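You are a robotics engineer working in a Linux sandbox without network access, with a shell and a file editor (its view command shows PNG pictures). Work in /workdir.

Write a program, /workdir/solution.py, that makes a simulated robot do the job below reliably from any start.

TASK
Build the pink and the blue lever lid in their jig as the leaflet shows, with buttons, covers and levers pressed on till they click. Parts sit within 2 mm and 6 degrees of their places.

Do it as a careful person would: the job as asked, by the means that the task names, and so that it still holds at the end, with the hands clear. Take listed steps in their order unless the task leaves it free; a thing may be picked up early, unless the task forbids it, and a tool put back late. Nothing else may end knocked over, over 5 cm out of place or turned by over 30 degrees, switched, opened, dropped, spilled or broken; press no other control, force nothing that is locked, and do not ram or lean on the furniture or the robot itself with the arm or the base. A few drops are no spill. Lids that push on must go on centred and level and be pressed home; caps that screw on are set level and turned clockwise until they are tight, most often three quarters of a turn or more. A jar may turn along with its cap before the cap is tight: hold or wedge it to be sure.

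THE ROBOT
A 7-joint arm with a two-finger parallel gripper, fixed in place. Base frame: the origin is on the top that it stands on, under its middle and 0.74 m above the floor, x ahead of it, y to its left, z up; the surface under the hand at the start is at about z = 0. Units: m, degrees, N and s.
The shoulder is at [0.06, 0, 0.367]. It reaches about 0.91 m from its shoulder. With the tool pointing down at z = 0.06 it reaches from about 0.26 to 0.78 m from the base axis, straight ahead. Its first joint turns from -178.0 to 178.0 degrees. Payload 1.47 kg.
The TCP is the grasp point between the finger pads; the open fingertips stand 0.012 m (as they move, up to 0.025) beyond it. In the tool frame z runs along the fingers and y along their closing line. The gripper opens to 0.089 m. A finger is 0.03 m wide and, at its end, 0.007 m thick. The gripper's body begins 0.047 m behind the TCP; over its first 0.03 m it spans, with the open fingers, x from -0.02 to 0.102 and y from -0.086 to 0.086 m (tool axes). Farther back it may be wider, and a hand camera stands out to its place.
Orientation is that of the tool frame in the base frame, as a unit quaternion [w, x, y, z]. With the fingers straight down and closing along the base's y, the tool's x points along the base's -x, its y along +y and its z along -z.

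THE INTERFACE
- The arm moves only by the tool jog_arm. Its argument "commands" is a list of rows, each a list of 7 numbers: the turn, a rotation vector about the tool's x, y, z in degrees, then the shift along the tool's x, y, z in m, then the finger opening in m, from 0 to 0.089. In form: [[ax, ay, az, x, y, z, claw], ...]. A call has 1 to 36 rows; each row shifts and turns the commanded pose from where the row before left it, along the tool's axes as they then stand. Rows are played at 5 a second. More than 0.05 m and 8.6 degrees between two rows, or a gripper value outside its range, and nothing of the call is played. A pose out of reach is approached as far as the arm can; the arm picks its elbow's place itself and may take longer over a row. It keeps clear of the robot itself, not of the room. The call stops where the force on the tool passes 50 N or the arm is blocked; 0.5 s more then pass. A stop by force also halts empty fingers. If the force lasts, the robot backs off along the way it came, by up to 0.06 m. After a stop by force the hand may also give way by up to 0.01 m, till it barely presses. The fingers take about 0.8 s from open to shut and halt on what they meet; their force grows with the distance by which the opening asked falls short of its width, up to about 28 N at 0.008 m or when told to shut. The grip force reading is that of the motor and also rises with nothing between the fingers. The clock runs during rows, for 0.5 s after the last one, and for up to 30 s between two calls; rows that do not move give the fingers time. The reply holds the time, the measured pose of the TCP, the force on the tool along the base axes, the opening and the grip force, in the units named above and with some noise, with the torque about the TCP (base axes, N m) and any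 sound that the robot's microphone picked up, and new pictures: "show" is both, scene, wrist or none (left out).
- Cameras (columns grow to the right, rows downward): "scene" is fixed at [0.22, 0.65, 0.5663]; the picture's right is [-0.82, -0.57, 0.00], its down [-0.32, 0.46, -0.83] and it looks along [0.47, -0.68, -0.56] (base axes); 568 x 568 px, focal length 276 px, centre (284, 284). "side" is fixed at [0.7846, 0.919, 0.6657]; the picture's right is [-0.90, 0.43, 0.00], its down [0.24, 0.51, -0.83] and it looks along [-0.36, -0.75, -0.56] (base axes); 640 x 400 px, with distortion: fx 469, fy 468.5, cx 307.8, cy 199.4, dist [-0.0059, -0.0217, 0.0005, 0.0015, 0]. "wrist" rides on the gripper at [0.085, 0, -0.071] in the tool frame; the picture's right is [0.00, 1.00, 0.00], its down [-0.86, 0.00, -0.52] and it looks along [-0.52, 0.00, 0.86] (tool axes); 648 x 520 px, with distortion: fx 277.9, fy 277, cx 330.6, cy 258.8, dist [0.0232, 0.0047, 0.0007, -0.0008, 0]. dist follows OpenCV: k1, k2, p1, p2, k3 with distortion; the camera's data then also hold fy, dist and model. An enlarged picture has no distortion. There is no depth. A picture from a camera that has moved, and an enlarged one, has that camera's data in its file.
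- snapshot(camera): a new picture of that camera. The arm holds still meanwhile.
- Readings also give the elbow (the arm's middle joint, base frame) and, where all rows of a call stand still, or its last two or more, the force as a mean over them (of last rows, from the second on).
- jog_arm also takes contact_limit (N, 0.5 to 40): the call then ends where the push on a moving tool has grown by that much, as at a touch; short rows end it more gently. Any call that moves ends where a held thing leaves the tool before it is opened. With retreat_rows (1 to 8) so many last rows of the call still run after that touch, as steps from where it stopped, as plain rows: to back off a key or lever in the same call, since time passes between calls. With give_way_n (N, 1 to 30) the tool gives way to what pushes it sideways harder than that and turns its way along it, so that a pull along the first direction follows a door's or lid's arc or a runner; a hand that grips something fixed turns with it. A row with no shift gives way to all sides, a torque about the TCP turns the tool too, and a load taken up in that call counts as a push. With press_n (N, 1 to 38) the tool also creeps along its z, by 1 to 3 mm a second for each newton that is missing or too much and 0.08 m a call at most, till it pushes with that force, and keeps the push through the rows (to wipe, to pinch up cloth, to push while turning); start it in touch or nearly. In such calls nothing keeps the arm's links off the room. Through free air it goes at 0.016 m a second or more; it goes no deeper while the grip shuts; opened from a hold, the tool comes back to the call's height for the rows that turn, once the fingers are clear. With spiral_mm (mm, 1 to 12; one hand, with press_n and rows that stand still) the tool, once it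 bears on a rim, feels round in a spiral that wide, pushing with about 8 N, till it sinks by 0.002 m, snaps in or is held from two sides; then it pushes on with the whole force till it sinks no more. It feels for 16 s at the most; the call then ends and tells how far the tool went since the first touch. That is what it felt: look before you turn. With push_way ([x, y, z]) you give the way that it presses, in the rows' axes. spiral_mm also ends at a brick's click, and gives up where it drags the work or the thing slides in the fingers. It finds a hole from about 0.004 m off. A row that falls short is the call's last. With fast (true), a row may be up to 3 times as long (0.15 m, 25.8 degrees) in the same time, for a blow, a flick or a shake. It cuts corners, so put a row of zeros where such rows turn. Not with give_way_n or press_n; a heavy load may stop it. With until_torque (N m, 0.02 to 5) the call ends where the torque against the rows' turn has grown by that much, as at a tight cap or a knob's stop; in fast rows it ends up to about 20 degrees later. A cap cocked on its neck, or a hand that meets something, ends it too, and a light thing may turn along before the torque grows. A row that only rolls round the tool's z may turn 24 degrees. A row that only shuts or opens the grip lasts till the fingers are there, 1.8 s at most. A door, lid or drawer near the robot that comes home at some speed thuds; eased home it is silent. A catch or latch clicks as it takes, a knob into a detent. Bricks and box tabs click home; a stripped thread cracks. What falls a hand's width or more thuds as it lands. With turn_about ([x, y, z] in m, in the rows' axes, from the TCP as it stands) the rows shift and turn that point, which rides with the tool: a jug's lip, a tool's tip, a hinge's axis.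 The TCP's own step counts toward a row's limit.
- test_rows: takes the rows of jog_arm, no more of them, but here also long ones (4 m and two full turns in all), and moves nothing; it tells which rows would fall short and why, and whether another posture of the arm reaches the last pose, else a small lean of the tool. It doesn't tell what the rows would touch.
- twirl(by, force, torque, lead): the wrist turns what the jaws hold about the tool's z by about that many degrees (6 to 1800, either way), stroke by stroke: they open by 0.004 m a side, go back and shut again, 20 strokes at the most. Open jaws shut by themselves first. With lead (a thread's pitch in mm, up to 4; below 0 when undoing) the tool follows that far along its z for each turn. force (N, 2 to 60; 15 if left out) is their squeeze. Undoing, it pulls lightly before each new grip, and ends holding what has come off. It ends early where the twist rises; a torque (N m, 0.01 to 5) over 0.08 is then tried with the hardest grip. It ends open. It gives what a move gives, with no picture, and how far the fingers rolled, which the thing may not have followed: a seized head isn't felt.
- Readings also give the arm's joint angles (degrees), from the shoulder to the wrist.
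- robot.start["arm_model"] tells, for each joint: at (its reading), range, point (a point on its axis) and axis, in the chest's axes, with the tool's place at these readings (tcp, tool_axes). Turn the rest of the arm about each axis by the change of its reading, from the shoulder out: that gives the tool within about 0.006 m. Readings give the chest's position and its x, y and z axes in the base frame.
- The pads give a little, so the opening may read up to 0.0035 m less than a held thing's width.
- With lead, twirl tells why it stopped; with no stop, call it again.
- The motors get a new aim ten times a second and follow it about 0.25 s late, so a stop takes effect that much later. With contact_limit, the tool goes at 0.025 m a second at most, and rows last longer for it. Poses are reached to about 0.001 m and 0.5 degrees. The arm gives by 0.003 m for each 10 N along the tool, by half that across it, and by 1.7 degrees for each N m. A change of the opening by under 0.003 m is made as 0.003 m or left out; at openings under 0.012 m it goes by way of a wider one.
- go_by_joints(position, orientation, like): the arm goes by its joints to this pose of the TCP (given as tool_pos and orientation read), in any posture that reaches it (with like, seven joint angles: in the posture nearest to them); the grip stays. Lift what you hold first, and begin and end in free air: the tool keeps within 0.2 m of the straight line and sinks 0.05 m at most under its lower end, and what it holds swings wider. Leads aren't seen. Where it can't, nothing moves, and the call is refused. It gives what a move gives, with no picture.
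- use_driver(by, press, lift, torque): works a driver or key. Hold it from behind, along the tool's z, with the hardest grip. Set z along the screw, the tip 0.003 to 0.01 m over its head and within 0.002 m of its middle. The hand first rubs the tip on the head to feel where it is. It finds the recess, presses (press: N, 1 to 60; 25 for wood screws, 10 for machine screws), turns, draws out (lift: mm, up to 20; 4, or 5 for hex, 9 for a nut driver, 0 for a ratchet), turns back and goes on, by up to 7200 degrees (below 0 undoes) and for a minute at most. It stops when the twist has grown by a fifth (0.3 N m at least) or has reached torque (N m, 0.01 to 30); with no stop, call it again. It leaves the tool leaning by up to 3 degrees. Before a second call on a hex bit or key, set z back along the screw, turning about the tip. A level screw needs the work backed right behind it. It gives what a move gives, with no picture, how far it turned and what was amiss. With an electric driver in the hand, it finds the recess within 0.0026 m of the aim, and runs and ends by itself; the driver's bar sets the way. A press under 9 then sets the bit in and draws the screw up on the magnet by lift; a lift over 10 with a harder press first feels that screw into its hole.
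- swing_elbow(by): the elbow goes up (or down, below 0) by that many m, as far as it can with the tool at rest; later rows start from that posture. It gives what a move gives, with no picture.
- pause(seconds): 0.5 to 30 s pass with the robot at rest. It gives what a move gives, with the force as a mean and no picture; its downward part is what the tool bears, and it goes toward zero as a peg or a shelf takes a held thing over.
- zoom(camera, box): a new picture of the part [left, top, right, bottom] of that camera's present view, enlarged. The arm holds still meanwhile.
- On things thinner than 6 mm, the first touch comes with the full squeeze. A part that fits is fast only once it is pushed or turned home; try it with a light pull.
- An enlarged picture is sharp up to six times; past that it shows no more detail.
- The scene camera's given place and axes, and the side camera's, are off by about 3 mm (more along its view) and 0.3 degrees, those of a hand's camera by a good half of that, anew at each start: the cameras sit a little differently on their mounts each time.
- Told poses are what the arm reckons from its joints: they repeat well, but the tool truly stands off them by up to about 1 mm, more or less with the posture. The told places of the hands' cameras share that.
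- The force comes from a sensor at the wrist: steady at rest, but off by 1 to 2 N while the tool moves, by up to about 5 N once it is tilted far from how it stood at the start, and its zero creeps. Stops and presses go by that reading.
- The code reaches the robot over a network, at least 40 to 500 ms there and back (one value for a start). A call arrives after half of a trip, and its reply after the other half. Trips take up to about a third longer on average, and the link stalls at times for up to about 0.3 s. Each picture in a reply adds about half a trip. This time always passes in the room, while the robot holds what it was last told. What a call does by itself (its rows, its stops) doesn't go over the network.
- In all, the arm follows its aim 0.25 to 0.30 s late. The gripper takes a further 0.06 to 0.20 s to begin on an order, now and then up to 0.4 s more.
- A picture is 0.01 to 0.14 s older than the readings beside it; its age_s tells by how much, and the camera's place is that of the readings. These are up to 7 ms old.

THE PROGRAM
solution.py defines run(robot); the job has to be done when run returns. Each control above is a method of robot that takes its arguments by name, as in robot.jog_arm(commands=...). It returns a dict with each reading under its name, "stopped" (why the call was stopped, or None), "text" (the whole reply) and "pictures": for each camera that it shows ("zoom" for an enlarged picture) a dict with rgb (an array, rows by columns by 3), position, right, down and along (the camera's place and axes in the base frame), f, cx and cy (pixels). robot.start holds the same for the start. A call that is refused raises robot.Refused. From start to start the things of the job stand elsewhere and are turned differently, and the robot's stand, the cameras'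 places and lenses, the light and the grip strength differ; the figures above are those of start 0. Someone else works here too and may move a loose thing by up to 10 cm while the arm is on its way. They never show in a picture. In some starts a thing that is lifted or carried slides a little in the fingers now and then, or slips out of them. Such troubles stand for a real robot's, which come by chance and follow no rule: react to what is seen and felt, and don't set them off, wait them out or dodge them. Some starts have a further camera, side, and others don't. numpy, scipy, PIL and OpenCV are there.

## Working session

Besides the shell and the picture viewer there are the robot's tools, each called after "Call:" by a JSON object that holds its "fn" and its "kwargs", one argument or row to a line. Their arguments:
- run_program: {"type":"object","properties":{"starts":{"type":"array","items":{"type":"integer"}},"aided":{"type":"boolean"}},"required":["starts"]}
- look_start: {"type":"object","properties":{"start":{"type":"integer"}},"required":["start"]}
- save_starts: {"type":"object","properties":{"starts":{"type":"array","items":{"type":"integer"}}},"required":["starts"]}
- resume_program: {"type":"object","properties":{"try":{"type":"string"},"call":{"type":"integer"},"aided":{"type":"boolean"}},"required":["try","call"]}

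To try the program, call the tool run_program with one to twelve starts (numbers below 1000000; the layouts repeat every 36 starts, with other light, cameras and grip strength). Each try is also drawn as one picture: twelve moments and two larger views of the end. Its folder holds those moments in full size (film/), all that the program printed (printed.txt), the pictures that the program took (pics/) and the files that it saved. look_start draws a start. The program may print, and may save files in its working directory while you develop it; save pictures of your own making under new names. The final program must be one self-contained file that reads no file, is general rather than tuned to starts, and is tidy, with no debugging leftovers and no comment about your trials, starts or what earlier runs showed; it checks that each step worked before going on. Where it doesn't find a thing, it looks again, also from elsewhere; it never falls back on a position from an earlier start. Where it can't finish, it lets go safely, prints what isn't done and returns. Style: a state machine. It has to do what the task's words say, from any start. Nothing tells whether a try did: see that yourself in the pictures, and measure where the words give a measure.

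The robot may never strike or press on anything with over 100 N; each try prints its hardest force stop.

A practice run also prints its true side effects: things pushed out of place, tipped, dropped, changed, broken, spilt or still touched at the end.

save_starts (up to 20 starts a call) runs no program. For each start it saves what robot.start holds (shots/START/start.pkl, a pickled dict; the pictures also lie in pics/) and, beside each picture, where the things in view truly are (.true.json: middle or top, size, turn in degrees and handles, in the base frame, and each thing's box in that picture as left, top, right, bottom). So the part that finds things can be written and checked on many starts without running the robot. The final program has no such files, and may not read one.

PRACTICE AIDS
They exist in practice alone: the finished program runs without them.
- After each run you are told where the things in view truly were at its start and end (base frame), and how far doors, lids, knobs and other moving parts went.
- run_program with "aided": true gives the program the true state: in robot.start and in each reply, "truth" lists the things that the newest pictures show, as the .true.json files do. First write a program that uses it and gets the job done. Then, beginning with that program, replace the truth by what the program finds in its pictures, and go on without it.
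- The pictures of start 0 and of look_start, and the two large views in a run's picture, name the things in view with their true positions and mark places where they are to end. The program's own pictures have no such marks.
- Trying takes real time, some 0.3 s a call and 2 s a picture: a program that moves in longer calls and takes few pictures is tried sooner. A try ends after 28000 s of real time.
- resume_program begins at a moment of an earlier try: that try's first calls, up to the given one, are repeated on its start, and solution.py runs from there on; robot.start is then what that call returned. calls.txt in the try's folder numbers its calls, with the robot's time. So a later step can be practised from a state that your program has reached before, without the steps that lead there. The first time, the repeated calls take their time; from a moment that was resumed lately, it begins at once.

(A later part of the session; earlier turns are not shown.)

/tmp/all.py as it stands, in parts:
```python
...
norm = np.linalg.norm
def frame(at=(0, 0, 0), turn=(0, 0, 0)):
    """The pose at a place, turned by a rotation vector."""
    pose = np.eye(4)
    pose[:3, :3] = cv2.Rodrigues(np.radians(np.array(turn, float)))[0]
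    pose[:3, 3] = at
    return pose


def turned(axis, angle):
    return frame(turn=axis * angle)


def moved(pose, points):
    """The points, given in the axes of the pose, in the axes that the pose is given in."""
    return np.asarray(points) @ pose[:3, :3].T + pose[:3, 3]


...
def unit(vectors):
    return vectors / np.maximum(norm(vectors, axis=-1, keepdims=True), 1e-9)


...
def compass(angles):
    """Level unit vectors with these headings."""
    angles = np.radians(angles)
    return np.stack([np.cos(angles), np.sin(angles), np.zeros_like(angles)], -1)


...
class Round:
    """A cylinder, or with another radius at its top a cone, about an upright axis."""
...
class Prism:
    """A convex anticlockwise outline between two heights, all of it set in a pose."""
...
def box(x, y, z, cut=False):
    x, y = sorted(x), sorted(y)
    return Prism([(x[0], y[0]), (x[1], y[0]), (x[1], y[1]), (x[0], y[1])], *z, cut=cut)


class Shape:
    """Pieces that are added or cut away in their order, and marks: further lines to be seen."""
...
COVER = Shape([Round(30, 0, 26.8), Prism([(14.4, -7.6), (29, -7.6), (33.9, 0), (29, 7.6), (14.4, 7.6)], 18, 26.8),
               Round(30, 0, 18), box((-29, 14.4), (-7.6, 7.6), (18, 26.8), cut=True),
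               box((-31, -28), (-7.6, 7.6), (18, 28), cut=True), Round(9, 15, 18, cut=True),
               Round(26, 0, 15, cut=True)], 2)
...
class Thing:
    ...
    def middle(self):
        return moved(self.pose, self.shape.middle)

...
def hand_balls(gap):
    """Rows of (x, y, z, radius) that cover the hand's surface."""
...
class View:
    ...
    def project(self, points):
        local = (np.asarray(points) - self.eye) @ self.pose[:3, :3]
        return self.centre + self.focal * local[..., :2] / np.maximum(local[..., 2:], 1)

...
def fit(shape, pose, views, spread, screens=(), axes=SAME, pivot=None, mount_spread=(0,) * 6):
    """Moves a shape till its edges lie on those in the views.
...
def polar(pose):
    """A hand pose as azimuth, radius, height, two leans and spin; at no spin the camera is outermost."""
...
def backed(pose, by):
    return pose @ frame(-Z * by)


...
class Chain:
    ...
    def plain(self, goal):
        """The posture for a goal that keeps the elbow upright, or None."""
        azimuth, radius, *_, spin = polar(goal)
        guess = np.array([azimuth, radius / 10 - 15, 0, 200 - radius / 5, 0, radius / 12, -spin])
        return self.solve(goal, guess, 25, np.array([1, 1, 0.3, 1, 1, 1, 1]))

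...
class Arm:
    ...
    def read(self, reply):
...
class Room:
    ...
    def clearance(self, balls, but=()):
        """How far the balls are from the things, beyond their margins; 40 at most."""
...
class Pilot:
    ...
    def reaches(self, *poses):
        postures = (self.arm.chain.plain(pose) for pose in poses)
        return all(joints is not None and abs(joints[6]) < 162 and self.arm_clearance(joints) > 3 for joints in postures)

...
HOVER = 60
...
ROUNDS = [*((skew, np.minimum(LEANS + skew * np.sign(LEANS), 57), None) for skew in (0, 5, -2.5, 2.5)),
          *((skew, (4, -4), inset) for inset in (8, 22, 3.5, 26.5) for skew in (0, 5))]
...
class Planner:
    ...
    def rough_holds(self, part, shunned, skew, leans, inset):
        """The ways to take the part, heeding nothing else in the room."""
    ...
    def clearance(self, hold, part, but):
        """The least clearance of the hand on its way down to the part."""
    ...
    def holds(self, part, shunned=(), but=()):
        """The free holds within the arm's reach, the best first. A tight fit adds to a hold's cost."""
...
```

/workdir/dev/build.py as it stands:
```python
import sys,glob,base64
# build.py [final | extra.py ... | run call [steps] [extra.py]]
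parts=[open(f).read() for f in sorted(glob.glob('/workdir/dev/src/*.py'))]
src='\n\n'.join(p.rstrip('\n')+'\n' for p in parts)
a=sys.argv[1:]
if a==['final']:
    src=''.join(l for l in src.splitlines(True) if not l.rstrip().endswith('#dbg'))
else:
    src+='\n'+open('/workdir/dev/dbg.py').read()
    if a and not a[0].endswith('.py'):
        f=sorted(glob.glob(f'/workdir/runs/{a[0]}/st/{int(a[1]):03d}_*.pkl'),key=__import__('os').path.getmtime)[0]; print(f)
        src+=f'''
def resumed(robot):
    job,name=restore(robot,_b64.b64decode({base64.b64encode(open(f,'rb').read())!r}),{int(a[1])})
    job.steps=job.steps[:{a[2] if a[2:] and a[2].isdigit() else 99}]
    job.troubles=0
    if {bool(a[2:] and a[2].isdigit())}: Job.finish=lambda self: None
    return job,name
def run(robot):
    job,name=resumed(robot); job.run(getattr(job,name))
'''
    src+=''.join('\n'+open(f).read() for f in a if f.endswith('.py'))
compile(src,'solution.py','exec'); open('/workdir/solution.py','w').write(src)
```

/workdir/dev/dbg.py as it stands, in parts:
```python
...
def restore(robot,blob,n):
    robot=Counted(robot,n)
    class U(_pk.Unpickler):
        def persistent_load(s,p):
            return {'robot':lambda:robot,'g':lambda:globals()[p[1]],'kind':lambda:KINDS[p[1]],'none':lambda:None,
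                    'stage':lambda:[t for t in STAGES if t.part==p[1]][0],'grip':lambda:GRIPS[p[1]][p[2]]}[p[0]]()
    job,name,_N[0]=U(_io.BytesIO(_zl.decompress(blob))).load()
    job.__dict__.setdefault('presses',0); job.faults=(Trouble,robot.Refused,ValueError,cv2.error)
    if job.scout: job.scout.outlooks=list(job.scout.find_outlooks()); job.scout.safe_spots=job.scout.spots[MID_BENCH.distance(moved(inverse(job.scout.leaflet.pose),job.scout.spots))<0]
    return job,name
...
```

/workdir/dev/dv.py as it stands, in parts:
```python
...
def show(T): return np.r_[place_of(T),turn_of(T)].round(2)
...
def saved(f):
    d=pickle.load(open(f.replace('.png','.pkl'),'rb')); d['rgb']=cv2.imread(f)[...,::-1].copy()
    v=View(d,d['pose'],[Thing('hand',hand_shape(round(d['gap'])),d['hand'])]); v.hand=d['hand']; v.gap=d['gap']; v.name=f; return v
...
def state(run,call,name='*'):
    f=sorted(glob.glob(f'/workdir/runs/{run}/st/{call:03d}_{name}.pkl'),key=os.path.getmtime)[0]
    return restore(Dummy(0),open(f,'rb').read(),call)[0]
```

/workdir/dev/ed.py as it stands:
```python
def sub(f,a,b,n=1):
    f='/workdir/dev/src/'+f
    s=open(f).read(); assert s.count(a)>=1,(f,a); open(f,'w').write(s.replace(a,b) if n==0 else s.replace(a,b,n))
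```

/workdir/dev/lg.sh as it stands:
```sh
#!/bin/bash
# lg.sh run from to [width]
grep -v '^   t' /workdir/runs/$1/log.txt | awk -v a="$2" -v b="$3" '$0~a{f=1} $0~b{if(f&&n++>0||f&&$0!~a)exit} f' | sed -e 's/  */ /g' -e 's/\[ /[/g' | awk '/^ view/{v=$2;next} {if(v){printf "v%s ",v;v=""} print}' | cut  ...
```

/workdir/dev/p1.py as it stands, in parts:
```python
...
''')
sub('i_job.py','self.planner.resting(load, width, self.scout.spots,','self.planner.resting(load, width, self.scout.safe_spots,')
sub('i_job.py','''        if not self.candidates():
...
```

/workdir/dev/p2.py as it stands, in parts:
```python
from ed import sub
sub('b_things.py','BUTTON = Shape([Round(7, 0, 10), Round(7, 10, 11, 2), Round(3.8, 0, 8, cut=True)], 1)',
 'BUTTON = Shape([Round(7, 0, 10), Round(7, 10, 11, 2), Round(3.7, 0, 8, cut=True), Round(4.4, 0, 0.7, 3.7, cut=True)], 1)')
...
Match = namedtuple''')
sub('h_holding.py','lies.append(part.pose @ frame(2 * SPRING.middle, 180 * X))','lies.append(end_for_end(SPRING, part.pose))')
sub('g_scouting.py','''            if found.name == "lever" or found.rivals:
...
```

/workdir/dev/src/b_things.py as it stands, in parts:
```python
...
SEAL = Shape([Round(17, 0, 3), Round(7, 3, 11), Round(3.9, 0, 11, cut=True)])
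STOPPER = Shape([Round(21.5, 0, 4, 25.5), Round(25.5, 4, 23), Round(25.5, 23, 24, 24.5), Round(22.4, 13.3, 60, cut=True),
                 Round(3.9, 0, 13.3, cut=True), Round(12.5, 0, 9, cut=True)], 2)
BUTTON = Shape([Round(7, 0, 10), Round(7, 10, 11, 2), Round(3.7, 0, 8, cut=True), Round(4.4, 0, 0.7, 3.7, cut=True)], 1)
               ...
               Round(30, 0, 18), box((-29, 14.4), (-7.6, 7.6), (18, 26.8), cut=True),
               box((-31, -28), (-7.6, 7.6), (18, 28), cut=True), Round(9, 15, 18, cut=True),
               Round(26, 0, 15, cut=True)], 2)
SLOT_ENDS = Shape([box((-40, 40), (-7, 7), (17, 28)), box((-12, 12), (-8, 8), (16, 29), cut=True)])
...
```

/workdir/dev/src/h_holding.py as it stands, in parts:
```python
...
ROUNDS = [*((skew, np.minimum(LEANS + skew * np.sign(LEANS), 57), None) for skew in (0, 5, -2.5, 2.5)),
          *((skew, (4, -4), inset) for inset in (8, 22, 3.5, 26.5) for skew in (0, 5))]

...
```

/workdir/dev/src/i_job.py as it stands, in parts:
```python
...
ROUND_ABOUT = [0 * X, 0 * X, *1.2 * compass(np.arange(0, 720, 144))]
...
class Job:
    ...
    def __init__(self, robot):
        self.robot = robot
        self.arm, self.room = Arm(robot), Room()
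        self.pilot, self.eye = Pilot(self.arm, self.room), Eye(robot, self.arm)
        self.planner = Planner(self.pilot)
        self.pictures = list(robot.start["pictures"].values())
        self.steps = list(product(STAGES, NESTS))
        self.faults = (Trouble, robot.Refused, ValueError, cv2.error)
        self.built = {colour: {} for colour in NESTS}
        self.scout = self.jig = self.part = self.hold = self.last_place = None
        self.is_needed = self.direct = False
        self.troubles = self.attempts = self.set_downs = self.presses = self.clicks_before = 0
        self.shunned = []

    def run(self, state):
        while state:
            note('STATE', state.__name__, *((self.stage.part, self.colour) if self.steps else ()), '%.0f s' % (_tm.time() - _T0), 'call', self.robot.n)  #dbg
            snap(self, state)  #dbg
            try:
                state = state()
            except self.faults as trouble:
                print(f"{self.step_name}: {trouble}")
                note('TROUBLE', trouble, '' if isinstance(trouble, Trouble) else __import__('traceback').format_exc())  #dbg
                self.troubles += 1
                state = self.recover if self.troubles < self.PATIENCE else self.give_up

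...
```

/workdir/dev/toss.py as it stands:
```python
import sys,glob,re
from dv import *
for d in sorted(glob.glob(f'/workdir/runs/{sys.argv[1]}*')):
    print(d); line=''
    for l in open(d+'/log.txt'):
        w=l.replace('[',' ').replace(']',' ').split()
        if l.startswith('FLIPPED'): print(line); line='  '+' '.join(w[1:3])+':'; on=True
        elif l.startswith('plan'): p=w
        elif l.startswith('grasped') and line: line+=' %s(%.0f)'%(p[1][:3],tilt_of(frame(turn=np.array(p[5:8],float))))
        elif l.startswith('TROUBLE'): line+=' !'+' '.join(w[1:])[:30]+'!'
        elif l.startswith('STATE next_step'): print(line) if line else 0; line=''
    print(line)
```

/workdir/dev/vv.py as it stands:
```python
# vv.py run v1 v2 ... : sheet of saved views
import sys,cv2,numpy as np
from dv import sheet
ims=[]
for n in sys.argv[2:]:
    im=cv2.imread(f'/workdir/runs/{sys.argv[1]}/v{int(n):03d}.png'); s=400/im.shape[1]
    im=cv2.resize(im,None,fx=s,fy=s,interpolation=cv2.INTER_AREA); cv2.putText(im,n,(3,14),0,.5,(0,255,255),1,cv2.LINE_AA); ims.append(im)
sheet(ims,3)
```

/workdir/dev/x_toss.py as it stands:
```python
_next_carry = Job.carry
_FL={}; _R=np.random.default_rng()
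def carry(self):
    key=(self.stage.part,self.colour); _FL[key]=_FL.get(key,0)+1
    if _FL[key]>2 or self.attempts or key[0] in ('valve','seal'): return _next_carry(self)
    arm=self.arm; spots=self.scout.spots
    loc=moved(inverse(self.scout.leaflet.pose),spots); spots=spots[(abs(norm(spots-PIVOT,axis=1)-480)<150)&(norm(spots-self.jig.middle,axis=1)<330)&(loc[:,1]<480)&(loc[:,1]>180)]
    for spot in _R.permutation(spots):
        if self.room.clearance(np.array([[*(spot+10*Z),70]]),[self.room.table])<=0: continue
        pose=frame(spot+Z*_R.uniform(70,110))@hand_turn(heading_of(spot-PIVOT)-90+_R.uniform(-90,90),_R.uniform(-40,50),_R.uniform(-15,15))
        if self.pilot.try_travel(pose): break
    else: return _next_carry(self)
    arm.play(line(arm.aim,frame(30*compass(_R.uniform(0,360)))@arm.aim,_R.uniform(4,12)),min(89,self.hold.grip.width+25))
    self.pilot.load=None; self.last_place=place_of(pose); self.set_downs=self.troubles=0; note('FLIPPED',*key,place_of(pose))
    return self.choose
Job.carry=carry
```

View /tmp/a.png

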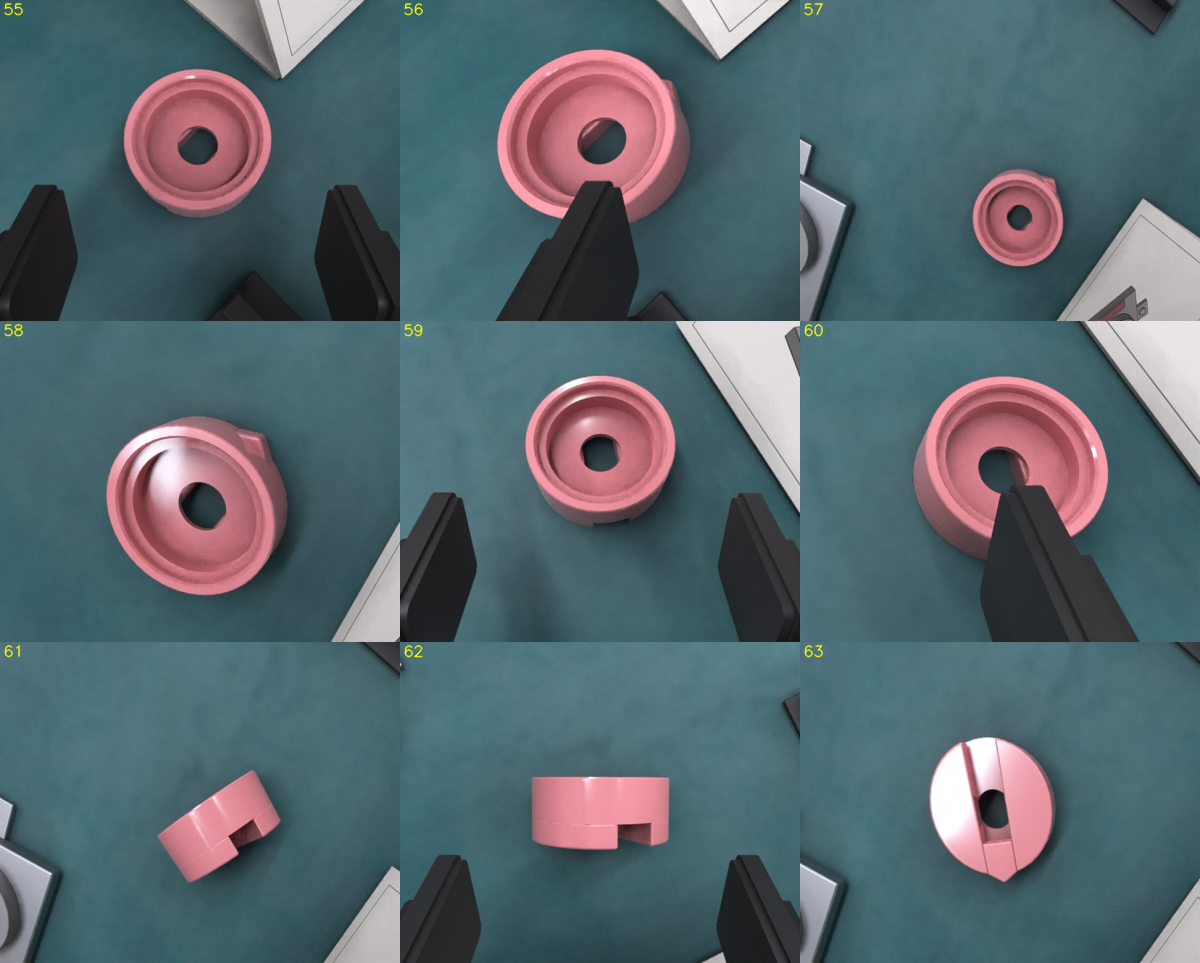

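```bash
cd /workdir/dev; cat > t50.py <<'EOF'
from dv import *
sets=[((55,56),(643.4,27.2)),((57,58,59,60),(515.7,-0.1))]
rs=np.arange(4,31,0.2); zs=np.arange(-1,28,0.4); acc=np.zeros((len(zs),len(rs)))
for ns,xy in sets:
    V=[saved(f'/workdir/runs/036_start43/v{n:03d}.png') for n in ns]; pose=frame((*xy,26.8),180*Y)
    for v in V:
        a=np.arange(0,360,4.)
        for i,z in enumerate(zs):
            P=moved(pose,rs[:,None,None]*compass(a)[None]+Z*z); T=compass(a+90)@pose[:3,:3].T
            px=v.project(P); n=unit(v.project(P+0.1*T)-px)@[[0,1],[-1,0]]
            gx,gy=(cv2.remap(s,px.astype(np.float32),None,cv2.INTER_LINEAR) for s in v.slopes)
            st=norm(gx*n[...,:1]+gy*n[...,1:],axis=-1)-1.2*norm(gy*n[...,:1]-gx*n[...,1:],axis=-1); st=st.clip(0)
            acc[i]+=(st**2/(st**2+4)).mean(1)
acc/=6
from scipy.ndimage import maximum_filter
for i,j in sorted(zip(*np.nonzero((acc==maximum_filter(acc,5))&(acc>0.2))),key=lambda p:-acc[p])[:16]: print('z %.1f r %.1f %.2f'%(zs[i],rs[j],acc[i,j]))
EOF
python3 t50.py
```

```text
z -0.2 r 30.0 0.95
z 13.8 r 9.0 0.94
z 4.6 r 22.4 0.86
z -0.6 r 26.8 0.83
z 1.4 r 26.4 0.83
z 4.2 r 25.8 0.67
z -1.0 r 25.2 0.66
z 2.2 r 24.4 0.60
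z 5.4 r 25.0 0.59
z 0.2 r 23.4 0.59
z 5.8 r 28.6 0.59
z 11.8 r 26.2 0.58
z 7.8 r 27.6 0.56
z 7.8 r 23.8 0.56
z 15.4 r 30.6 0.56
z 9.4 r 26.6 0.55
```

```bash
cd /workdir/dev; cat > t51.py <<'EOF'
from dv import *
def cover(cuts):
    return Shape([Round(30, 0, 26.8), Prism([(14.4, -7.6), (29, -7.6), (33.9, 0), (29, 7.6), (14.4, 7.6)], 18, 26.8),
               Round(30, 0, 18), box((-29, 14.4), (-7.6, 7.6), (18, 26.8), cut=True),
               box((-31, -28), (-7.6, 7.6), (18, 28), cut=True), *cuts], 2)
S=[COVER,cover([Round(9,13.8,18,cut=True),Round(22.4,0,13.8,cut=True),Round(26.6,0,4.5,25.9,cut=True)]),
 cover([Round(9,14,18,cut=True),Round(22.4,0,14,cut=True),Round(26.7,0,4.6,26,cut=True)]),
 cover([Round(9,14,18,cut=True),Round(22.4,0,14,cut=True),Round(26.4,0,4.6,cut=True)])]
for n,xy in ((55,(643.4,27.2)),(57,(515.7,-.1)),(58,(515.7,-.1)),(59,(515.7,-.1)),(60,(515.7,-.1))):
    v=saved(f'/workdir/runs/036_start43/v{n:03d}.png'); out=[]
    for s in S:
        F=[max((fit(s,frame((*xy,z),Z*h)@turned(Y,t),[v],(1.5,1.5,0,0,0,8)) for h in range(0,360,30)),key=lambda f:f.support) for z,t in ((0,0),(26.8,180))]
        out.append([(round(float(f.support),2),round((f.support-.3)*f.seen)) for f in F])
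    print(n,out)
EOF
python3 t51.py
```

```text
55 [[(0.37, 36), (0.44, 93)], [(0.38, 41), (0.56, 205)], [(0.38, 39), (0.58, 222)], [(0.38, 39), (0.45, 111)]]
57 [[(0.44, 66), (0.53, 161)], [(0.45, 71), (0.56, 217)], [(0.44, 70), (0.55, 213)], [(0.44, 70), (0.55, 194)]]
58 [[(0.4, 61), (0.48, 139)], [(0.4, 60), (0.55, 216)], [(0.4, 62), (0.57, 229)], [(0.4, 62), (0.46, 141)]]
59 [[(0.42, 68), (0.5, 147)], [(0.41, 67), (0.57, 231)], [(0.41, 67), (0.62, 268)], [(0.41, 67), (0.49, 152)]]
60 [[(0.44, 61), (0.44, 84)], [(0.44, 62), (0.59, 197)], [(0.44, 61), (0.62, 221)], [(0.44, 61), (0.48, 122)]]
```

```bash
cd /workdir/dev; cat > p3.py <<'EOF'
from ed import sub
sub('b_things.py','''STOPPER = Shape([Round(21.5, 0, 4, 25.5), Round(25.5, 4, 23), Round(25.5, 23, 24, 24.5), Round(22.4, 13.3, 60, cut=True),
                 Round(3.9, 0, 13.3, cut=True), Round(12.5, 0, 9, cut=True)], 2)''',
'''STOPPER = Shape([Round(24, 0, 3.5, 25.5), Round(25.5, 3.5, 23), Round(25.5, 23, 24, 24.5), Round(22.4, 13.3, 60, cut=True),
                 Round(14, 0, 1.8, 13.6, cut=True), Round(13.6, 1.8, 11.7, 3.9, cut=True), Round(3.9, 0, 13.3, cut=True)], 2)''')
sub('b_things.py','''Round(9, 15, 18, cut=True),
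               Round(26, 0, 15, cut=True)], 2)''','''Round(9, 14, 18, cut=True),
               Round(22.4, 0, 14, cut=True), Round(26.7, 0, 4.6, 26, cut=True)], 2)''')
EOF
python3 p3.py; cd ../runs/054_start63; grep -n 'STATE choose cover pink' log.txt | head -3; awk '/STATE choose cover pink/{f=1} f' log.txt | sed -e 's/  */ /g' | cut -c1-170 | head -60
```

```text
1344:STATE choose cover pink 989 s call 845
1366:STATE choose cover pink 1005 s call 857
1385:STATE choose cover pink 1027 s call 871
STATE choose cover pink 989 s call 845
plan cover [167.8 129.2 -0. 0. 0. 39.3] [ 50.2 168.1 33.8 10.9 8.8 -50.9] open 74 cost 6.0 True
STATE approach cover pink 989 s call 845
 t1264.2 [-55.1 359.3 119.8 0. 0.1 85.3] J [-54. 6. -1. 152. 0. 23. -85.] F [-0.7 0.5 -0.4] g73.6 
 t1266.0 [ -6.2 267.7 126.6 3.8 5.3 20.8] J [ -8. -8. 0. 165. 8. 29. -29.] F [-0.2 0.3 -0.3] g73.6 
 t1268.1 [ 46.4 177.2 120.3 10.4 9.4 -47. ] J [ 38. -22. 1. 178. 17. 36. 25.] F [-0.4 0.6 0.2] g73.6 
 t1268.9 [ 46.5 177.5 92.3 10.5 9.4 -47.1] J [ 42. -10. -0. 177. 23. 25. 20.] F [-0.4 0.4 0. ] g73.6 
 t1269.9 [ 46.5 177.1 92.4 10.4 9.3 -47.1] J [ 42. -11. -0. 178. 23. 25. 21.] F [-0.4 0.6 0.2] g73.6 
 view 123
 seen cover pink [168.5 128.1 0. 0. 0. 39.2] (3210, 0.91, 1.0, 0.58) w4.0; doubts
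plan cover [168.5 128.1 0. 0. 0. 39.2] [ 49.8 167.8 33.8 10.8 8.9 -50.6] open 74 cost 4.2 True
STATE grasp cover pink 995 s call 851
 t1273.1 [ 46.2 177.5 92.3 10.4 9.4 -46.8] J [ 42. -11. -0. 177. 23. 25. 20.] F [-0.4 0.7 0.1] g73.6 
 t1276.3 [ 49.9 167.4 33.4 11. 9.1 -50.9] J [ 45. 14. 11. 170. 68. 10. -12.] F [-0.4 0.7 0.3] g73.6 
 t1278.1 [ 49.7 167. 33.4 10.9 9.1 -50.6] J [ 45. 14. 10. 170. 68. 10. -12.] F [-0.3 0.6 0.7] g60.0 
grasped 60.0 [-0.2 0.7 0.5 -0.1 -0.2 0.1]
 t1279.1 [ 46. 176.2 91.7 10.3 9.8 -47. ] J [ 45. -10. -4. 178. 21. 25. 22.] F [0. 1.1 0. ] g60.0 
STATE carry cover pink 1000 s call 855
 t1282.4 [ 46.1 253.5 112.2 10.2 9.8 -47. ] J [ 44. -4. -3. 163. 17. 32. 27.] F [-0.7 0.9 0.2] g36.7 stopped in row 5: the held thing left the tool; the commanded pose is
TROUBLE a move ended early (stopped in row 5: the held thing left the tool; the commanded pose is now the measured one) 
STATE recover cover pink 1005 s call 856
 t1283.4 [ 46.1 253.8 112. 10.2 9.8 -47. ] J [ 44. -4. -3. 163. 17. 32. 27.] F [-0.5 0.8 0.1] g0.0 
STATE choose cover pink 1005 s call 857
 t1285.3 [ 46.1 254. 300.1 10.2 9.8 -47.1] J [ 40. -33. -1. 150. 8. 74. 37.] F [-0.5 0.9 0.1] g88.8 
 t1286.8 [ 40.8 300.2 299.8 -0. 0.3 0.2] J [ 41. -32. 0. 151. 0. 62. -0.] F [-0.7 0.6 -0.3] g88.8 
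 t1288.0 [ 40.8 300. 299.8 -0. 0.3 0. ] J [ 41. -32. 0. 151. 0. 62. -0.] F [-0.6 0.6 -0.4] g88.8 
 view 124
 seen cover pink [136.3 210.9 26.8 138.6 114.9 -0. ] (2914, 0.93, 0.88, 0.63) w0.9; doubts [406. 61.] [336. -57.]
STATE inspect cover pink 1016 s call 861
 t1297.4 [ 55.8 229.2 299.5 -0.2 -0.3 0.2] J [ 55. -52. 1. 162. 1. 70. -1.] F [-0.5 0.4 -0.7] g88.8 
 t1298.8 [ 55.9 229.7 210.1 -0.1 -0.1 -0.1] J [ 54. -42. 2. 172. 2. 50. -1.] F [-0.5 0.8 -0.3] g88.8 
 t1299.8 [ 55.9 229.8 210.3 -0. -0.3 -0.1] J [ 54. -42. 2. 173. 2. 50. -1.] F [-0.5 0.7 -0.4] g88.8 
 view 125
 seen cover pink [136.7 210.6 -0. 0. 0. 32.9] (2390, 0.87, 0.79, 0.46) w1.8; doubts
 t1303.0 [ 55.8 229.6 219.9 -0. -0.3 -0. ] J [ 54. -44. 2. 172. 2. 52. -1.] F [-0.7 0.7 -0.3] g88.8 
 t1304.3 [ 38.7 240.3 220. 0.2 -0.2 16.9] J [ 39. -40. -0. 170. 0. 50. -17.] F [-0.8 0.7 -0.4] g88.8 
 t1305.3 [ 38.8 240.3 220. 0.1 -0.2 17. ] J [ 39. -40. -0. 170. 0. 50. -17.] F [-0.8 0.6 -0.5] g88.8 
 view 126
 lies [136.7 210.7 -0. 0. 0. 32.1] 0.39; [ 136.7 210.6 26.8 -112.4 140.6 0. ] 0.45; [136.8 210.6 26.8 76.3 163. -0. ] 0.41; [ 136.7 210.6 26.8 -112.6 140.5 0. ] 0.45;
 t1307.2 [ 55.8 230.3 220.2 -0.1 -0.2 0. ] J [ 55. -44. 1. 172. 1. 52. -1.] F [-0.9 0.4 -0.4] g88.8 
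 t1308.0 [ 55.8 229.2 209.7 -0.1 -0.1 -0. ] J [ 55. -42. 1. 173. 1. 50. -1.] F [-0.7 0.4 -0.2] g88.8 
STATE choose cover pink 1027 s call 871
TROUBLE the hand cannot get at it 
STATE recover cover pink 1032 s call 871
 t1314.1 [ 55.8 229.4 209.9 -0. -0.3 0. ] J [ 55. -42. 1. 173. 1. 50. -1.] F [-0.7 0.6 -0.1] g88.8 
STATE choose cover pink 1035 s call 872
 t1315.6 [ 55.8 299.7 300.6 0. -0. 0. ] J [ 54. -33. 2. 151. 1. 62. -1.] F [-0.6 0.6 -0.2] g88.8 
 t1316.7 [ 55.8 299.3 300.2 0.1 0.1 -0. ] J [ 54. -33. 2. 151. 1. 62. -1.] F [-0.8 0.6 -0.4] g88.8 
 view 127
 seen cover pink [135.8 210.7 26.8 138.4 115. -0. ] (2609, 0.92, 0.82, 0.61) w0.8; doubts
STATE inspect cover pink 1044 s call 875
 t1325.7 [ 55.9 229.4 209.7 0.1 0.1 -0.1] J [ 54. -42. 2. 172. 2. 50. -1.] F [-0.9 0.7 -0.1] g88.8 
 t1326.8 [ 55.9 229.7 210.1 0.1 0.1 -0.1] J [ 54. -42. 2. 172. 2. 50. -1.] F [-0.9 0.6 -0.1] g88.8 
 view 128
 seen cover pink [136.4 210.5 -0. 0. 0. 55.7] (2390, 0.86, 0.79, 0.43) w1.8; doubts
 t1330.1 [ 55.8 229.6 220.8 0. -0. -0. ] J [ 54. -44. 2. 171. 2. 53. -1.] F [-0.9 0.6 -0.2] g88.8 
 t1331.2 [ 38.9 240.6 220.2 0.1 0.1 16.9] J [ 39. -40. 0. 170. 0. 51. -17.] F [-0.8 0.6 -0.4] g88.8 
 t1332.3 [ 38.9 240.4 220.1 0. 0.1 16.9] J [ 39. -40. 0. 170. 0. 51. -17.] F [-0.8 0.6 -0.3] g88.8 
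 view 129
 lies [136.5 210.7 -0. 0. 0. 55.5] 0.38; [ 136.6 210.7 26.8 -111.4 141.4 0. ] 0.42; [136.6 210.7 26.8 72.8 164.6 -0. ] 0.40; [ 136.6 210.7 26.8 -122.6 131.7 0. ] 0.41;
```

```bash
cd /workdir/dev; python3 vv.py 054_start63 124 125 126; cat > t52.py <<'EOF'
from dv import *
job=state('054_start63',871,'choose')
part=[t for t in job.room.loose if t.name=='cover' and t.colour=='pink'][0]; print(show(part.pose))
P=job.planner; pil=job.pilot
for ways in ROUNDS[:2]:
    rough=list(P.rough_holds(part,(),*ways))
    C=np.array([P.clearance(h,part,()) for h in rough])
    good=[(h,c) for h,c in zip(rough,C) if c>-8]
    print(len(rough),np.sort(C)[-8:])
    for h,c in sorted(good,key=lambda p:-p[1])[:10]: print(polar(h.pose),h.opening,round(c,1),pil.reaches(h.pose),pil.reaches(backed(h.pose,HOVER)))
job.room.fixed.remove(job.room.stand)
print('without stand',next(P.holds(part),None) is not None)
print([ (t.name,t.middle.round()) for t in job.room.loose+job.room.fixed if norm(t.middle-part.middle)<260])
EOF
python3 t52.py
```

```text
[ 136.7  210.7   26.8 -112.4  140.6    0. ]
432 [1.6 1.6 2.3 2.5 3.1 3.1 3.6 3.6]
[ 69.5 229.2  33.7  18.9  46.3 157.8] 67 3.6 False False
[ 69.3 228.7  33.7  26.5  42.4 148. ] 67 3.6 False False
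[ 69.7 226.7  34.4  15.3  37.  157.5] 67 3.1 False False
[ 69.8 226.9  34.4   8.7  39.  167.4] 67 3.1 False False
[ 69.6 226.5  34.4  21.4  33.8 147.6] 67 2.5 False False
[ 69.1 230.   32.9  29.5  47.6 148.2] 67 2.3 False False
[ 69.5 229.2  31.7  18.9  46.3 157.8] 74 1.6 False False
[ 69.5 229.2  31.7  18.9  46.3 157.8] 67 1.6 False False
[ 69.3 228.7  31.7  26.5  42.4 148. ] 74 1.6 False False
[ 69.3 228.7  31.7  26.5  42.4 148. ] 67 1.6 False False
432 [2.4 2.4 2.4 2.6 2.6 3.7 3.7 3.7]
[ 69.5 227.8  34.1  20.6  40.  152.7] 67 3.7 False False
[ 69.7 228.1  34.1  13.5  42.9 162.6] 67 3.7 False False
[ 69.4 227.4  34.1  27.1  35.9 142.9] 67 3.7 False False
[ 69.2 230.   33.   24.9  49.  153. ] 67 2.6 False False
[ 69.  229.4  33.   32.9  44.1 143.3] 67 2.6 False False
[ 69.2 230.4  30.7  25.8  50.8 153.1] 74 2.4 False False
[ 69.2 230.4  30.7  25.8  50.8 153.1] 67 2.4 False False
[ 69.2 230.4  32.7  25.8  50.8 153.1] 67 2.4 False False
[ 68.9 229.8  32.7  34.   45.7 143.3] 67 2.0 False False
[ 69.5 227.8  32.1  20.6  40.  152.7] 74 1.7 False False
without stand True
[('cover', array([136., 209.,  13.])), ('table', array([  0.,   0., -50.]))]
```

View /tmp/a.png

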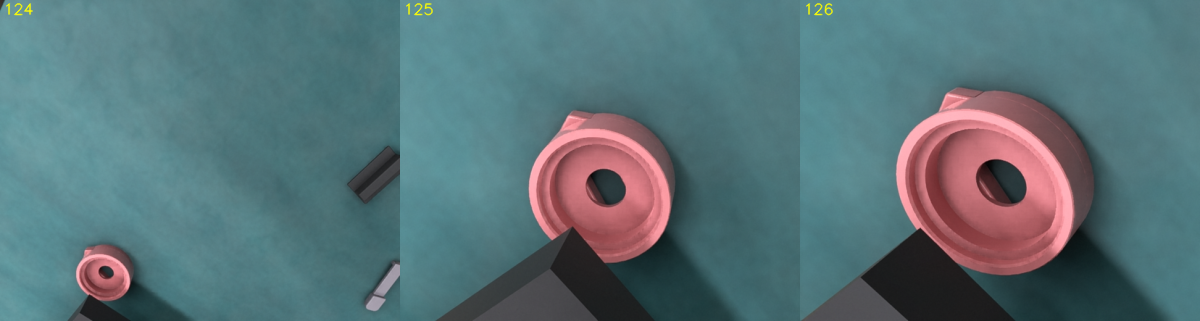

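```bash
cd /workdir/dev; cat > t52.py <<'EOF'
from dv import *
job=state('054_start63',871,'choose')
part=[t for t in job.room.loose if t.name=='cover' and t.colour=='pink'][0]; print(show(part.pose))
P=job.planner; pil=job.pilot
for ways in ((0,(-28,),None),(0,(-34,),None),(0,(-38,),None),(0,(-28,-20),3.5),(0,(-28,-20),8),(0,(-20,-14),26.5),(0,(56,),None)):
    rough=list(P.rough_holds(part,(),*ways))
    C=np.array([P.clearance(h,part,()) for h in rough])
    good=[(h,c) for h,c in zip(rough,C) if c>-3 and c!=-1]
    print(ways,len(rough),np.sort(C[C!=-1])[-4:])
    for h,c in sorted(good,key=lambda p:-p[1])[:5]:
        j=job.arm.chain.plain(h.pose); b=hand_balls(67); b=b[b[:,2]<-45]
        print('  ',polar(h.pose),h.opening,round(c,1),pil.reaches(h.pose),pil.reaches(backed(h.pose,HOVER)),None if j is None else j.round(),'low',(moved(h.pose,b[:,:3])[:,2]-b[:,3]).min().round(1))
EOF
python3 t52.py
```

```text
[ 136.7  210.7   26.8 -112.4  140.6    0. ]
(0, (-28,), None) 54 [-6.2 -5.7 -5.7 -5.7]
(0, (-34,), None) 54 [-1.4 -1.3 -1.3 -1.3]
   [ 69.9 225.3  32.4  13.1  31.4 -22.6] 74 -1.3 True True [ 63.  26.   0. 147.  13.  41.   3.] low 13.4
   [ 69.9 225.3  32.4  13.1  31.4 -22.6] 67 -1.3 True True [ 63.  26.   0. 147.  13.  41.   3.] low 13.4
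   [ 69.9 225.3  34.4  13.1  31.4 -22.6] 67 -1.3 True True [ 63.  25.   0. 147.  13.  42.   4.] low 15.4
   [ 69.9 225.4  32.4   7.5  33.2 -12.7] 74 -1.4 True False [ 66.  26.   0. 146.   7.  42.   2.] low 13.4
   [ 69.9 225.4  32.4   7.5  33.2 -12.7] 67 -1.4 True False [ 66.  26.   0. 146.   7.  42.   2.] low 13.4
(0, (-38,), None) 54 [2.3 2.4 2.4 2.4]
   [ 69.9 226.4  32.4   8.3  37.1 -12.6] 74 2.4 True False [ 66.  29.   0. 142.   7.  47.   2.] low 5.4
   [ 69.9 226.4  32.4   8.3  37.1 -12.6] 67 2.4 True False [ 66.  29.   0. 142.   7.  47.   2.] low 5.4
   [ 69.9 226.4  34.4   8.3  37.1 -12.6] 67 2.4 True False [ 66.  28.   0. 142.   7.  47.   2.] low 7.4
   [ 70.  226.4  32.4   1.8  38.   -2.7] 74 2.3 False False [ 69.  29.   0. 142.   2.  47.   0.] low 5.4
   [ 70.  226.4  32.4   1.8  38.   -2.7] 67 2.3 False False [ 69.  29.   0. 142.   2.  47.   0.] low 5.4
(0, (-28, -20), 3.5) 108 [-7.7 -6.9 -6.9 -6.9]
(0, (-28, -20), 8) 108 [-4.  -3.9 -3.9 -3.9]
(0, (-20, -14), 26.5) 108 [3.4 3.4 3.4 3.4]
   [ 69.  243.1  31.5   4.1  19.6 -11.7] 74 3.4 True True [ 67.  20.   0. 155.   8.  25.   2.] low 40.8
   [ 69.  243.1  31.5   4.1  19.6 -11.7] 67 3.4 True True [ 67.  20.   0. 155.   8.  25.   2.] low 40.8
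   [ 69.  243.1  33.5   4.1  19.6 -11.7] 67 3.4 True True [ 67.  20.   0. 155.   8.  25.   3.] low 42.8
   [ 69.8 243.6  31.5   0.9  20.   -2.5] 74 3.4 True True [ 69.  20.   0. 155.   2.  25.   1.] low 40.8
   [ 69.8 243.6  31.5   0.9  20.   -2.5] 67 3.4 True True [ 69.  20.   0. 155.   2.  25.   1.] low 40.8
(0, (56,), None) 54 [1.  1.  1.  2.3]
   [ 69.1 230.   32.9  29.5  47.6 148.2] 67 2.3 False False None low 11.7
   [ 69.3 230.5  30.9  21.   51.9 157.9] 74 1.0 False False None low 9.7
   [ 69.3 230.5  30.9  21.   51.9 157.9] 67 1.0 False False None low 9.7
   [ 69.3 230.5  32.9  21.   51.9 157.9] 67 1.0 False False None low 11.7
   [ 69.1 230.   30.9  29.5  47.6 148.2] 74 0.7 False False None low 9.7
```

```bash
cd /workdir/dev; python3 - <<'EOF'
from ed import sub
sub('h_holding.py','''          *((skew, (4, -4), inset) for inset in (8, 22, 3.5, 26.5) for skew in (0, 5))]''',
'''          *((skew, (4, -4), inset) for inset in (8, 22, 3.5, 26.5) for skew in (0, 5)), (0, (20, -20), 26.5)]''')
EOF
python3 smoke.py | wc -l; python3 build.py 054_start63 857 x_toss.py
```

```text
40
/workdir/runs/054_start63/st/857_choose.pkl
```

Call:
{"fn": "resume_program", "kwargs": {
  "try": "054_start63",
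  "call": 857
}}

```text
start 63: the program crashed; ended at 1847 s after 368 calls; force stops 0; side effects: none; picture: runs/055_start63/film.png
truly, at the start (base frame, m): lid valve middle [0.432, -0.284, 0.023], turned 20.0 degrees; valve seal middle [0.328, 0.094, 0.006], turned 121.0 degrees; lid stopper middle [0.231, -0.05, 0.012], turned -4.0 degrees; valve spring middle [0.368, 0.163, 0.008], turned 0.0 degrees; lid valve middle [0.378, -0.222, 0.023], turned 21.0 degrees; valve seal middle [0.305, -0.392, 0.006], turned 107.0 degrees; lid stopper middle [0.222, -0.398, 0.012], turned -169.0 degrees; valve spring middle [0.431, -0.18, 0.008], turned 172.0 degrees; valve button middle [0.397, -0.046, 0.006], turned 18.0 degrees; lid cover middle [0.17, 0.13, 0.014], turned 40.0 degrees; lid lever middle [0.336, -0.057, 0.005], turned 24.0 degrees; valve button middle [0.379, -0.392, 0.006], turned -52.0 degrees; lid cover middle [0.311, -0.47, 0.014], turned -86.0 degrees; lid lever middle [0.445, -0.597, 0.005], turned 124.0 degrees; leaflet middle [0.579, -0.24, 0.133], turned -90.0 degrees
truly, at the end (base frame, m): lid valve middle [0.265, -0.294, 0.035], turned 0.0 degrees; valve seal middle [0.265, -0.294, 0.022], turned 51.0 degrees; lid stopper middle [0.265, -0.185, 0.032], turned 117.0 degrees; valve spring middle [0.266, -0.185, 0.041], turned 163.0 degrees; lid valve middle [0.265, -0.185, 0.035], turned 12.0 degrees; valve seal middle [0.265, -0.185, 0.022], turned 127.0 degrees; lid stopper middle [0.265, -0.294, 0.032], turned -61.0 degrees; valve spring middle [0.265, -0.294, 0.041], turned -169.0 degrees; valve button middle [0.276, -0.424, 0.006], turned 26.0 degrees; lid cover middle [0.267, -0.185, 0.052], turned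 0.0 degrees; lid lever middle [0.336, -0.057, 0.005], turned 24.0 degrees; valve button middle [0.053, -0.302, 0.006], turned 55.0 degrees; lid cover middle [0.266, -0.294, 0.052], turned -1.0 degrees; lid lever middle [0.445, -0.597, 0.005], turned 124.0 degrees; leaflet middle [0.579, -0.24, 0.133], turned -90.0 degrees
cover of the blue lid: it did not click
cover of the blue lid: it did not click
cover of the blue lid: it did not click
cover of the blue lid: it did not click
cover of the blue lid: it did not click
cover of the blue lid: it did not click
Traceback (most recent call last):
  File "solution.py", line 2105, in run
    job,name=resumed(robot); job.run(getattr(job,name))
                             ~~~~~~~^^^^^^^^^^^^^^^^^^^
  File "solution.py", line 1634, in run
    state = state()
  File "solution.py", line 1977, in press
    touch = self.planner.pressing(part, self.stage.pressed_at + 1.5 * ROUND_ABOUT[1 + self.presses])
                                                                      ~~~~~~~~~~~^^^^^^^^^^^^^^^^^^
IndexError: list index out of range
```

```bash
cd /workdir/dev; python3 toss.py 055 | cut -c1-250; ./lg.sh 055_start63 'STATE choose' 'FLIPPED' 170 | head -50
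```

```text
/workdir/runs/055_start63

  cover pink: cov(180) cov(180) cov(90)
  cover pink: cov(90) cov(0)

  cover blue: cov(0)
  cover blue: cov(0) !it did not click! !it did not click! !it did not click! !it did not click! !it did not click! !it did not click!
STATE choose cover pink 844 s call 857
v124  seen cover pink [256.8 209.7 -0. 0. 0. 37.5] (3061, 0.88, 1.0, 0.68) w1.6; doubts [406. 61.] [336. -57.]
plan cover [256.8 209.7 -0. 0. 0. 37.5] [46.8 287.6 30.8 -0. -0. 0.7] open 74 cost 0.0 True
STATE approach cover pink 850 s call 861
v125  seen cover pink [257.5 209. 0. 0. 0. 37.8] (3060, 0.85, 1.0, 0.7) w3.8; doubts
plan cover [257.5 209. 0. 0. 0. 37.8] [46.6 287.6 30.8 -0. -0. 1.2] open 74 cost 0.0 True
STATE grasp cover pink 856 s call 866
grasped 59.5 [0.9 -0.2 0.2 -0.2 0.1 -0.2]
STATE carry cover pink 862 s call 870
```

```bash
cd /workdir/dev; python3 - <<'EOF'
from ed import sub
sub('i_job.py','1.5 * ROUND_ABOUT[1 + self.presses])','1.5 * ROUND_ABOUT[1 + self.presses % 6])')
sub('i_job.py','        self.faults = (Trouble, robot.Refused, ValueError, cv2.error)\n','')
sub('i_job.py','except self.faults as trouble:','except Exception as trouble:',0)
s=open('dbg.py').read().replace("; job.faults=(Trouble,robot.Refused,ValueError,cv2.error)",""); open('dbg.py','w').write(s)
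EOF
grep -n "faults\|except" src/*.py; python3 smoke.py | wc -l; python3 build.py x_toss.py
```

```text
src/d_arm.py:213:        except self.robot.Refused:
src/f_moving.py:112:        except NoWay:
src/h_holding.py:7:Grip = namedtuple("Grip", "centre width reach lines cost limit give", defaults=[180, 3.8])
src/i_job.py:44:            except Exception as trouble:
src/i_job.py:451:        except Exception as trouble:
40
```

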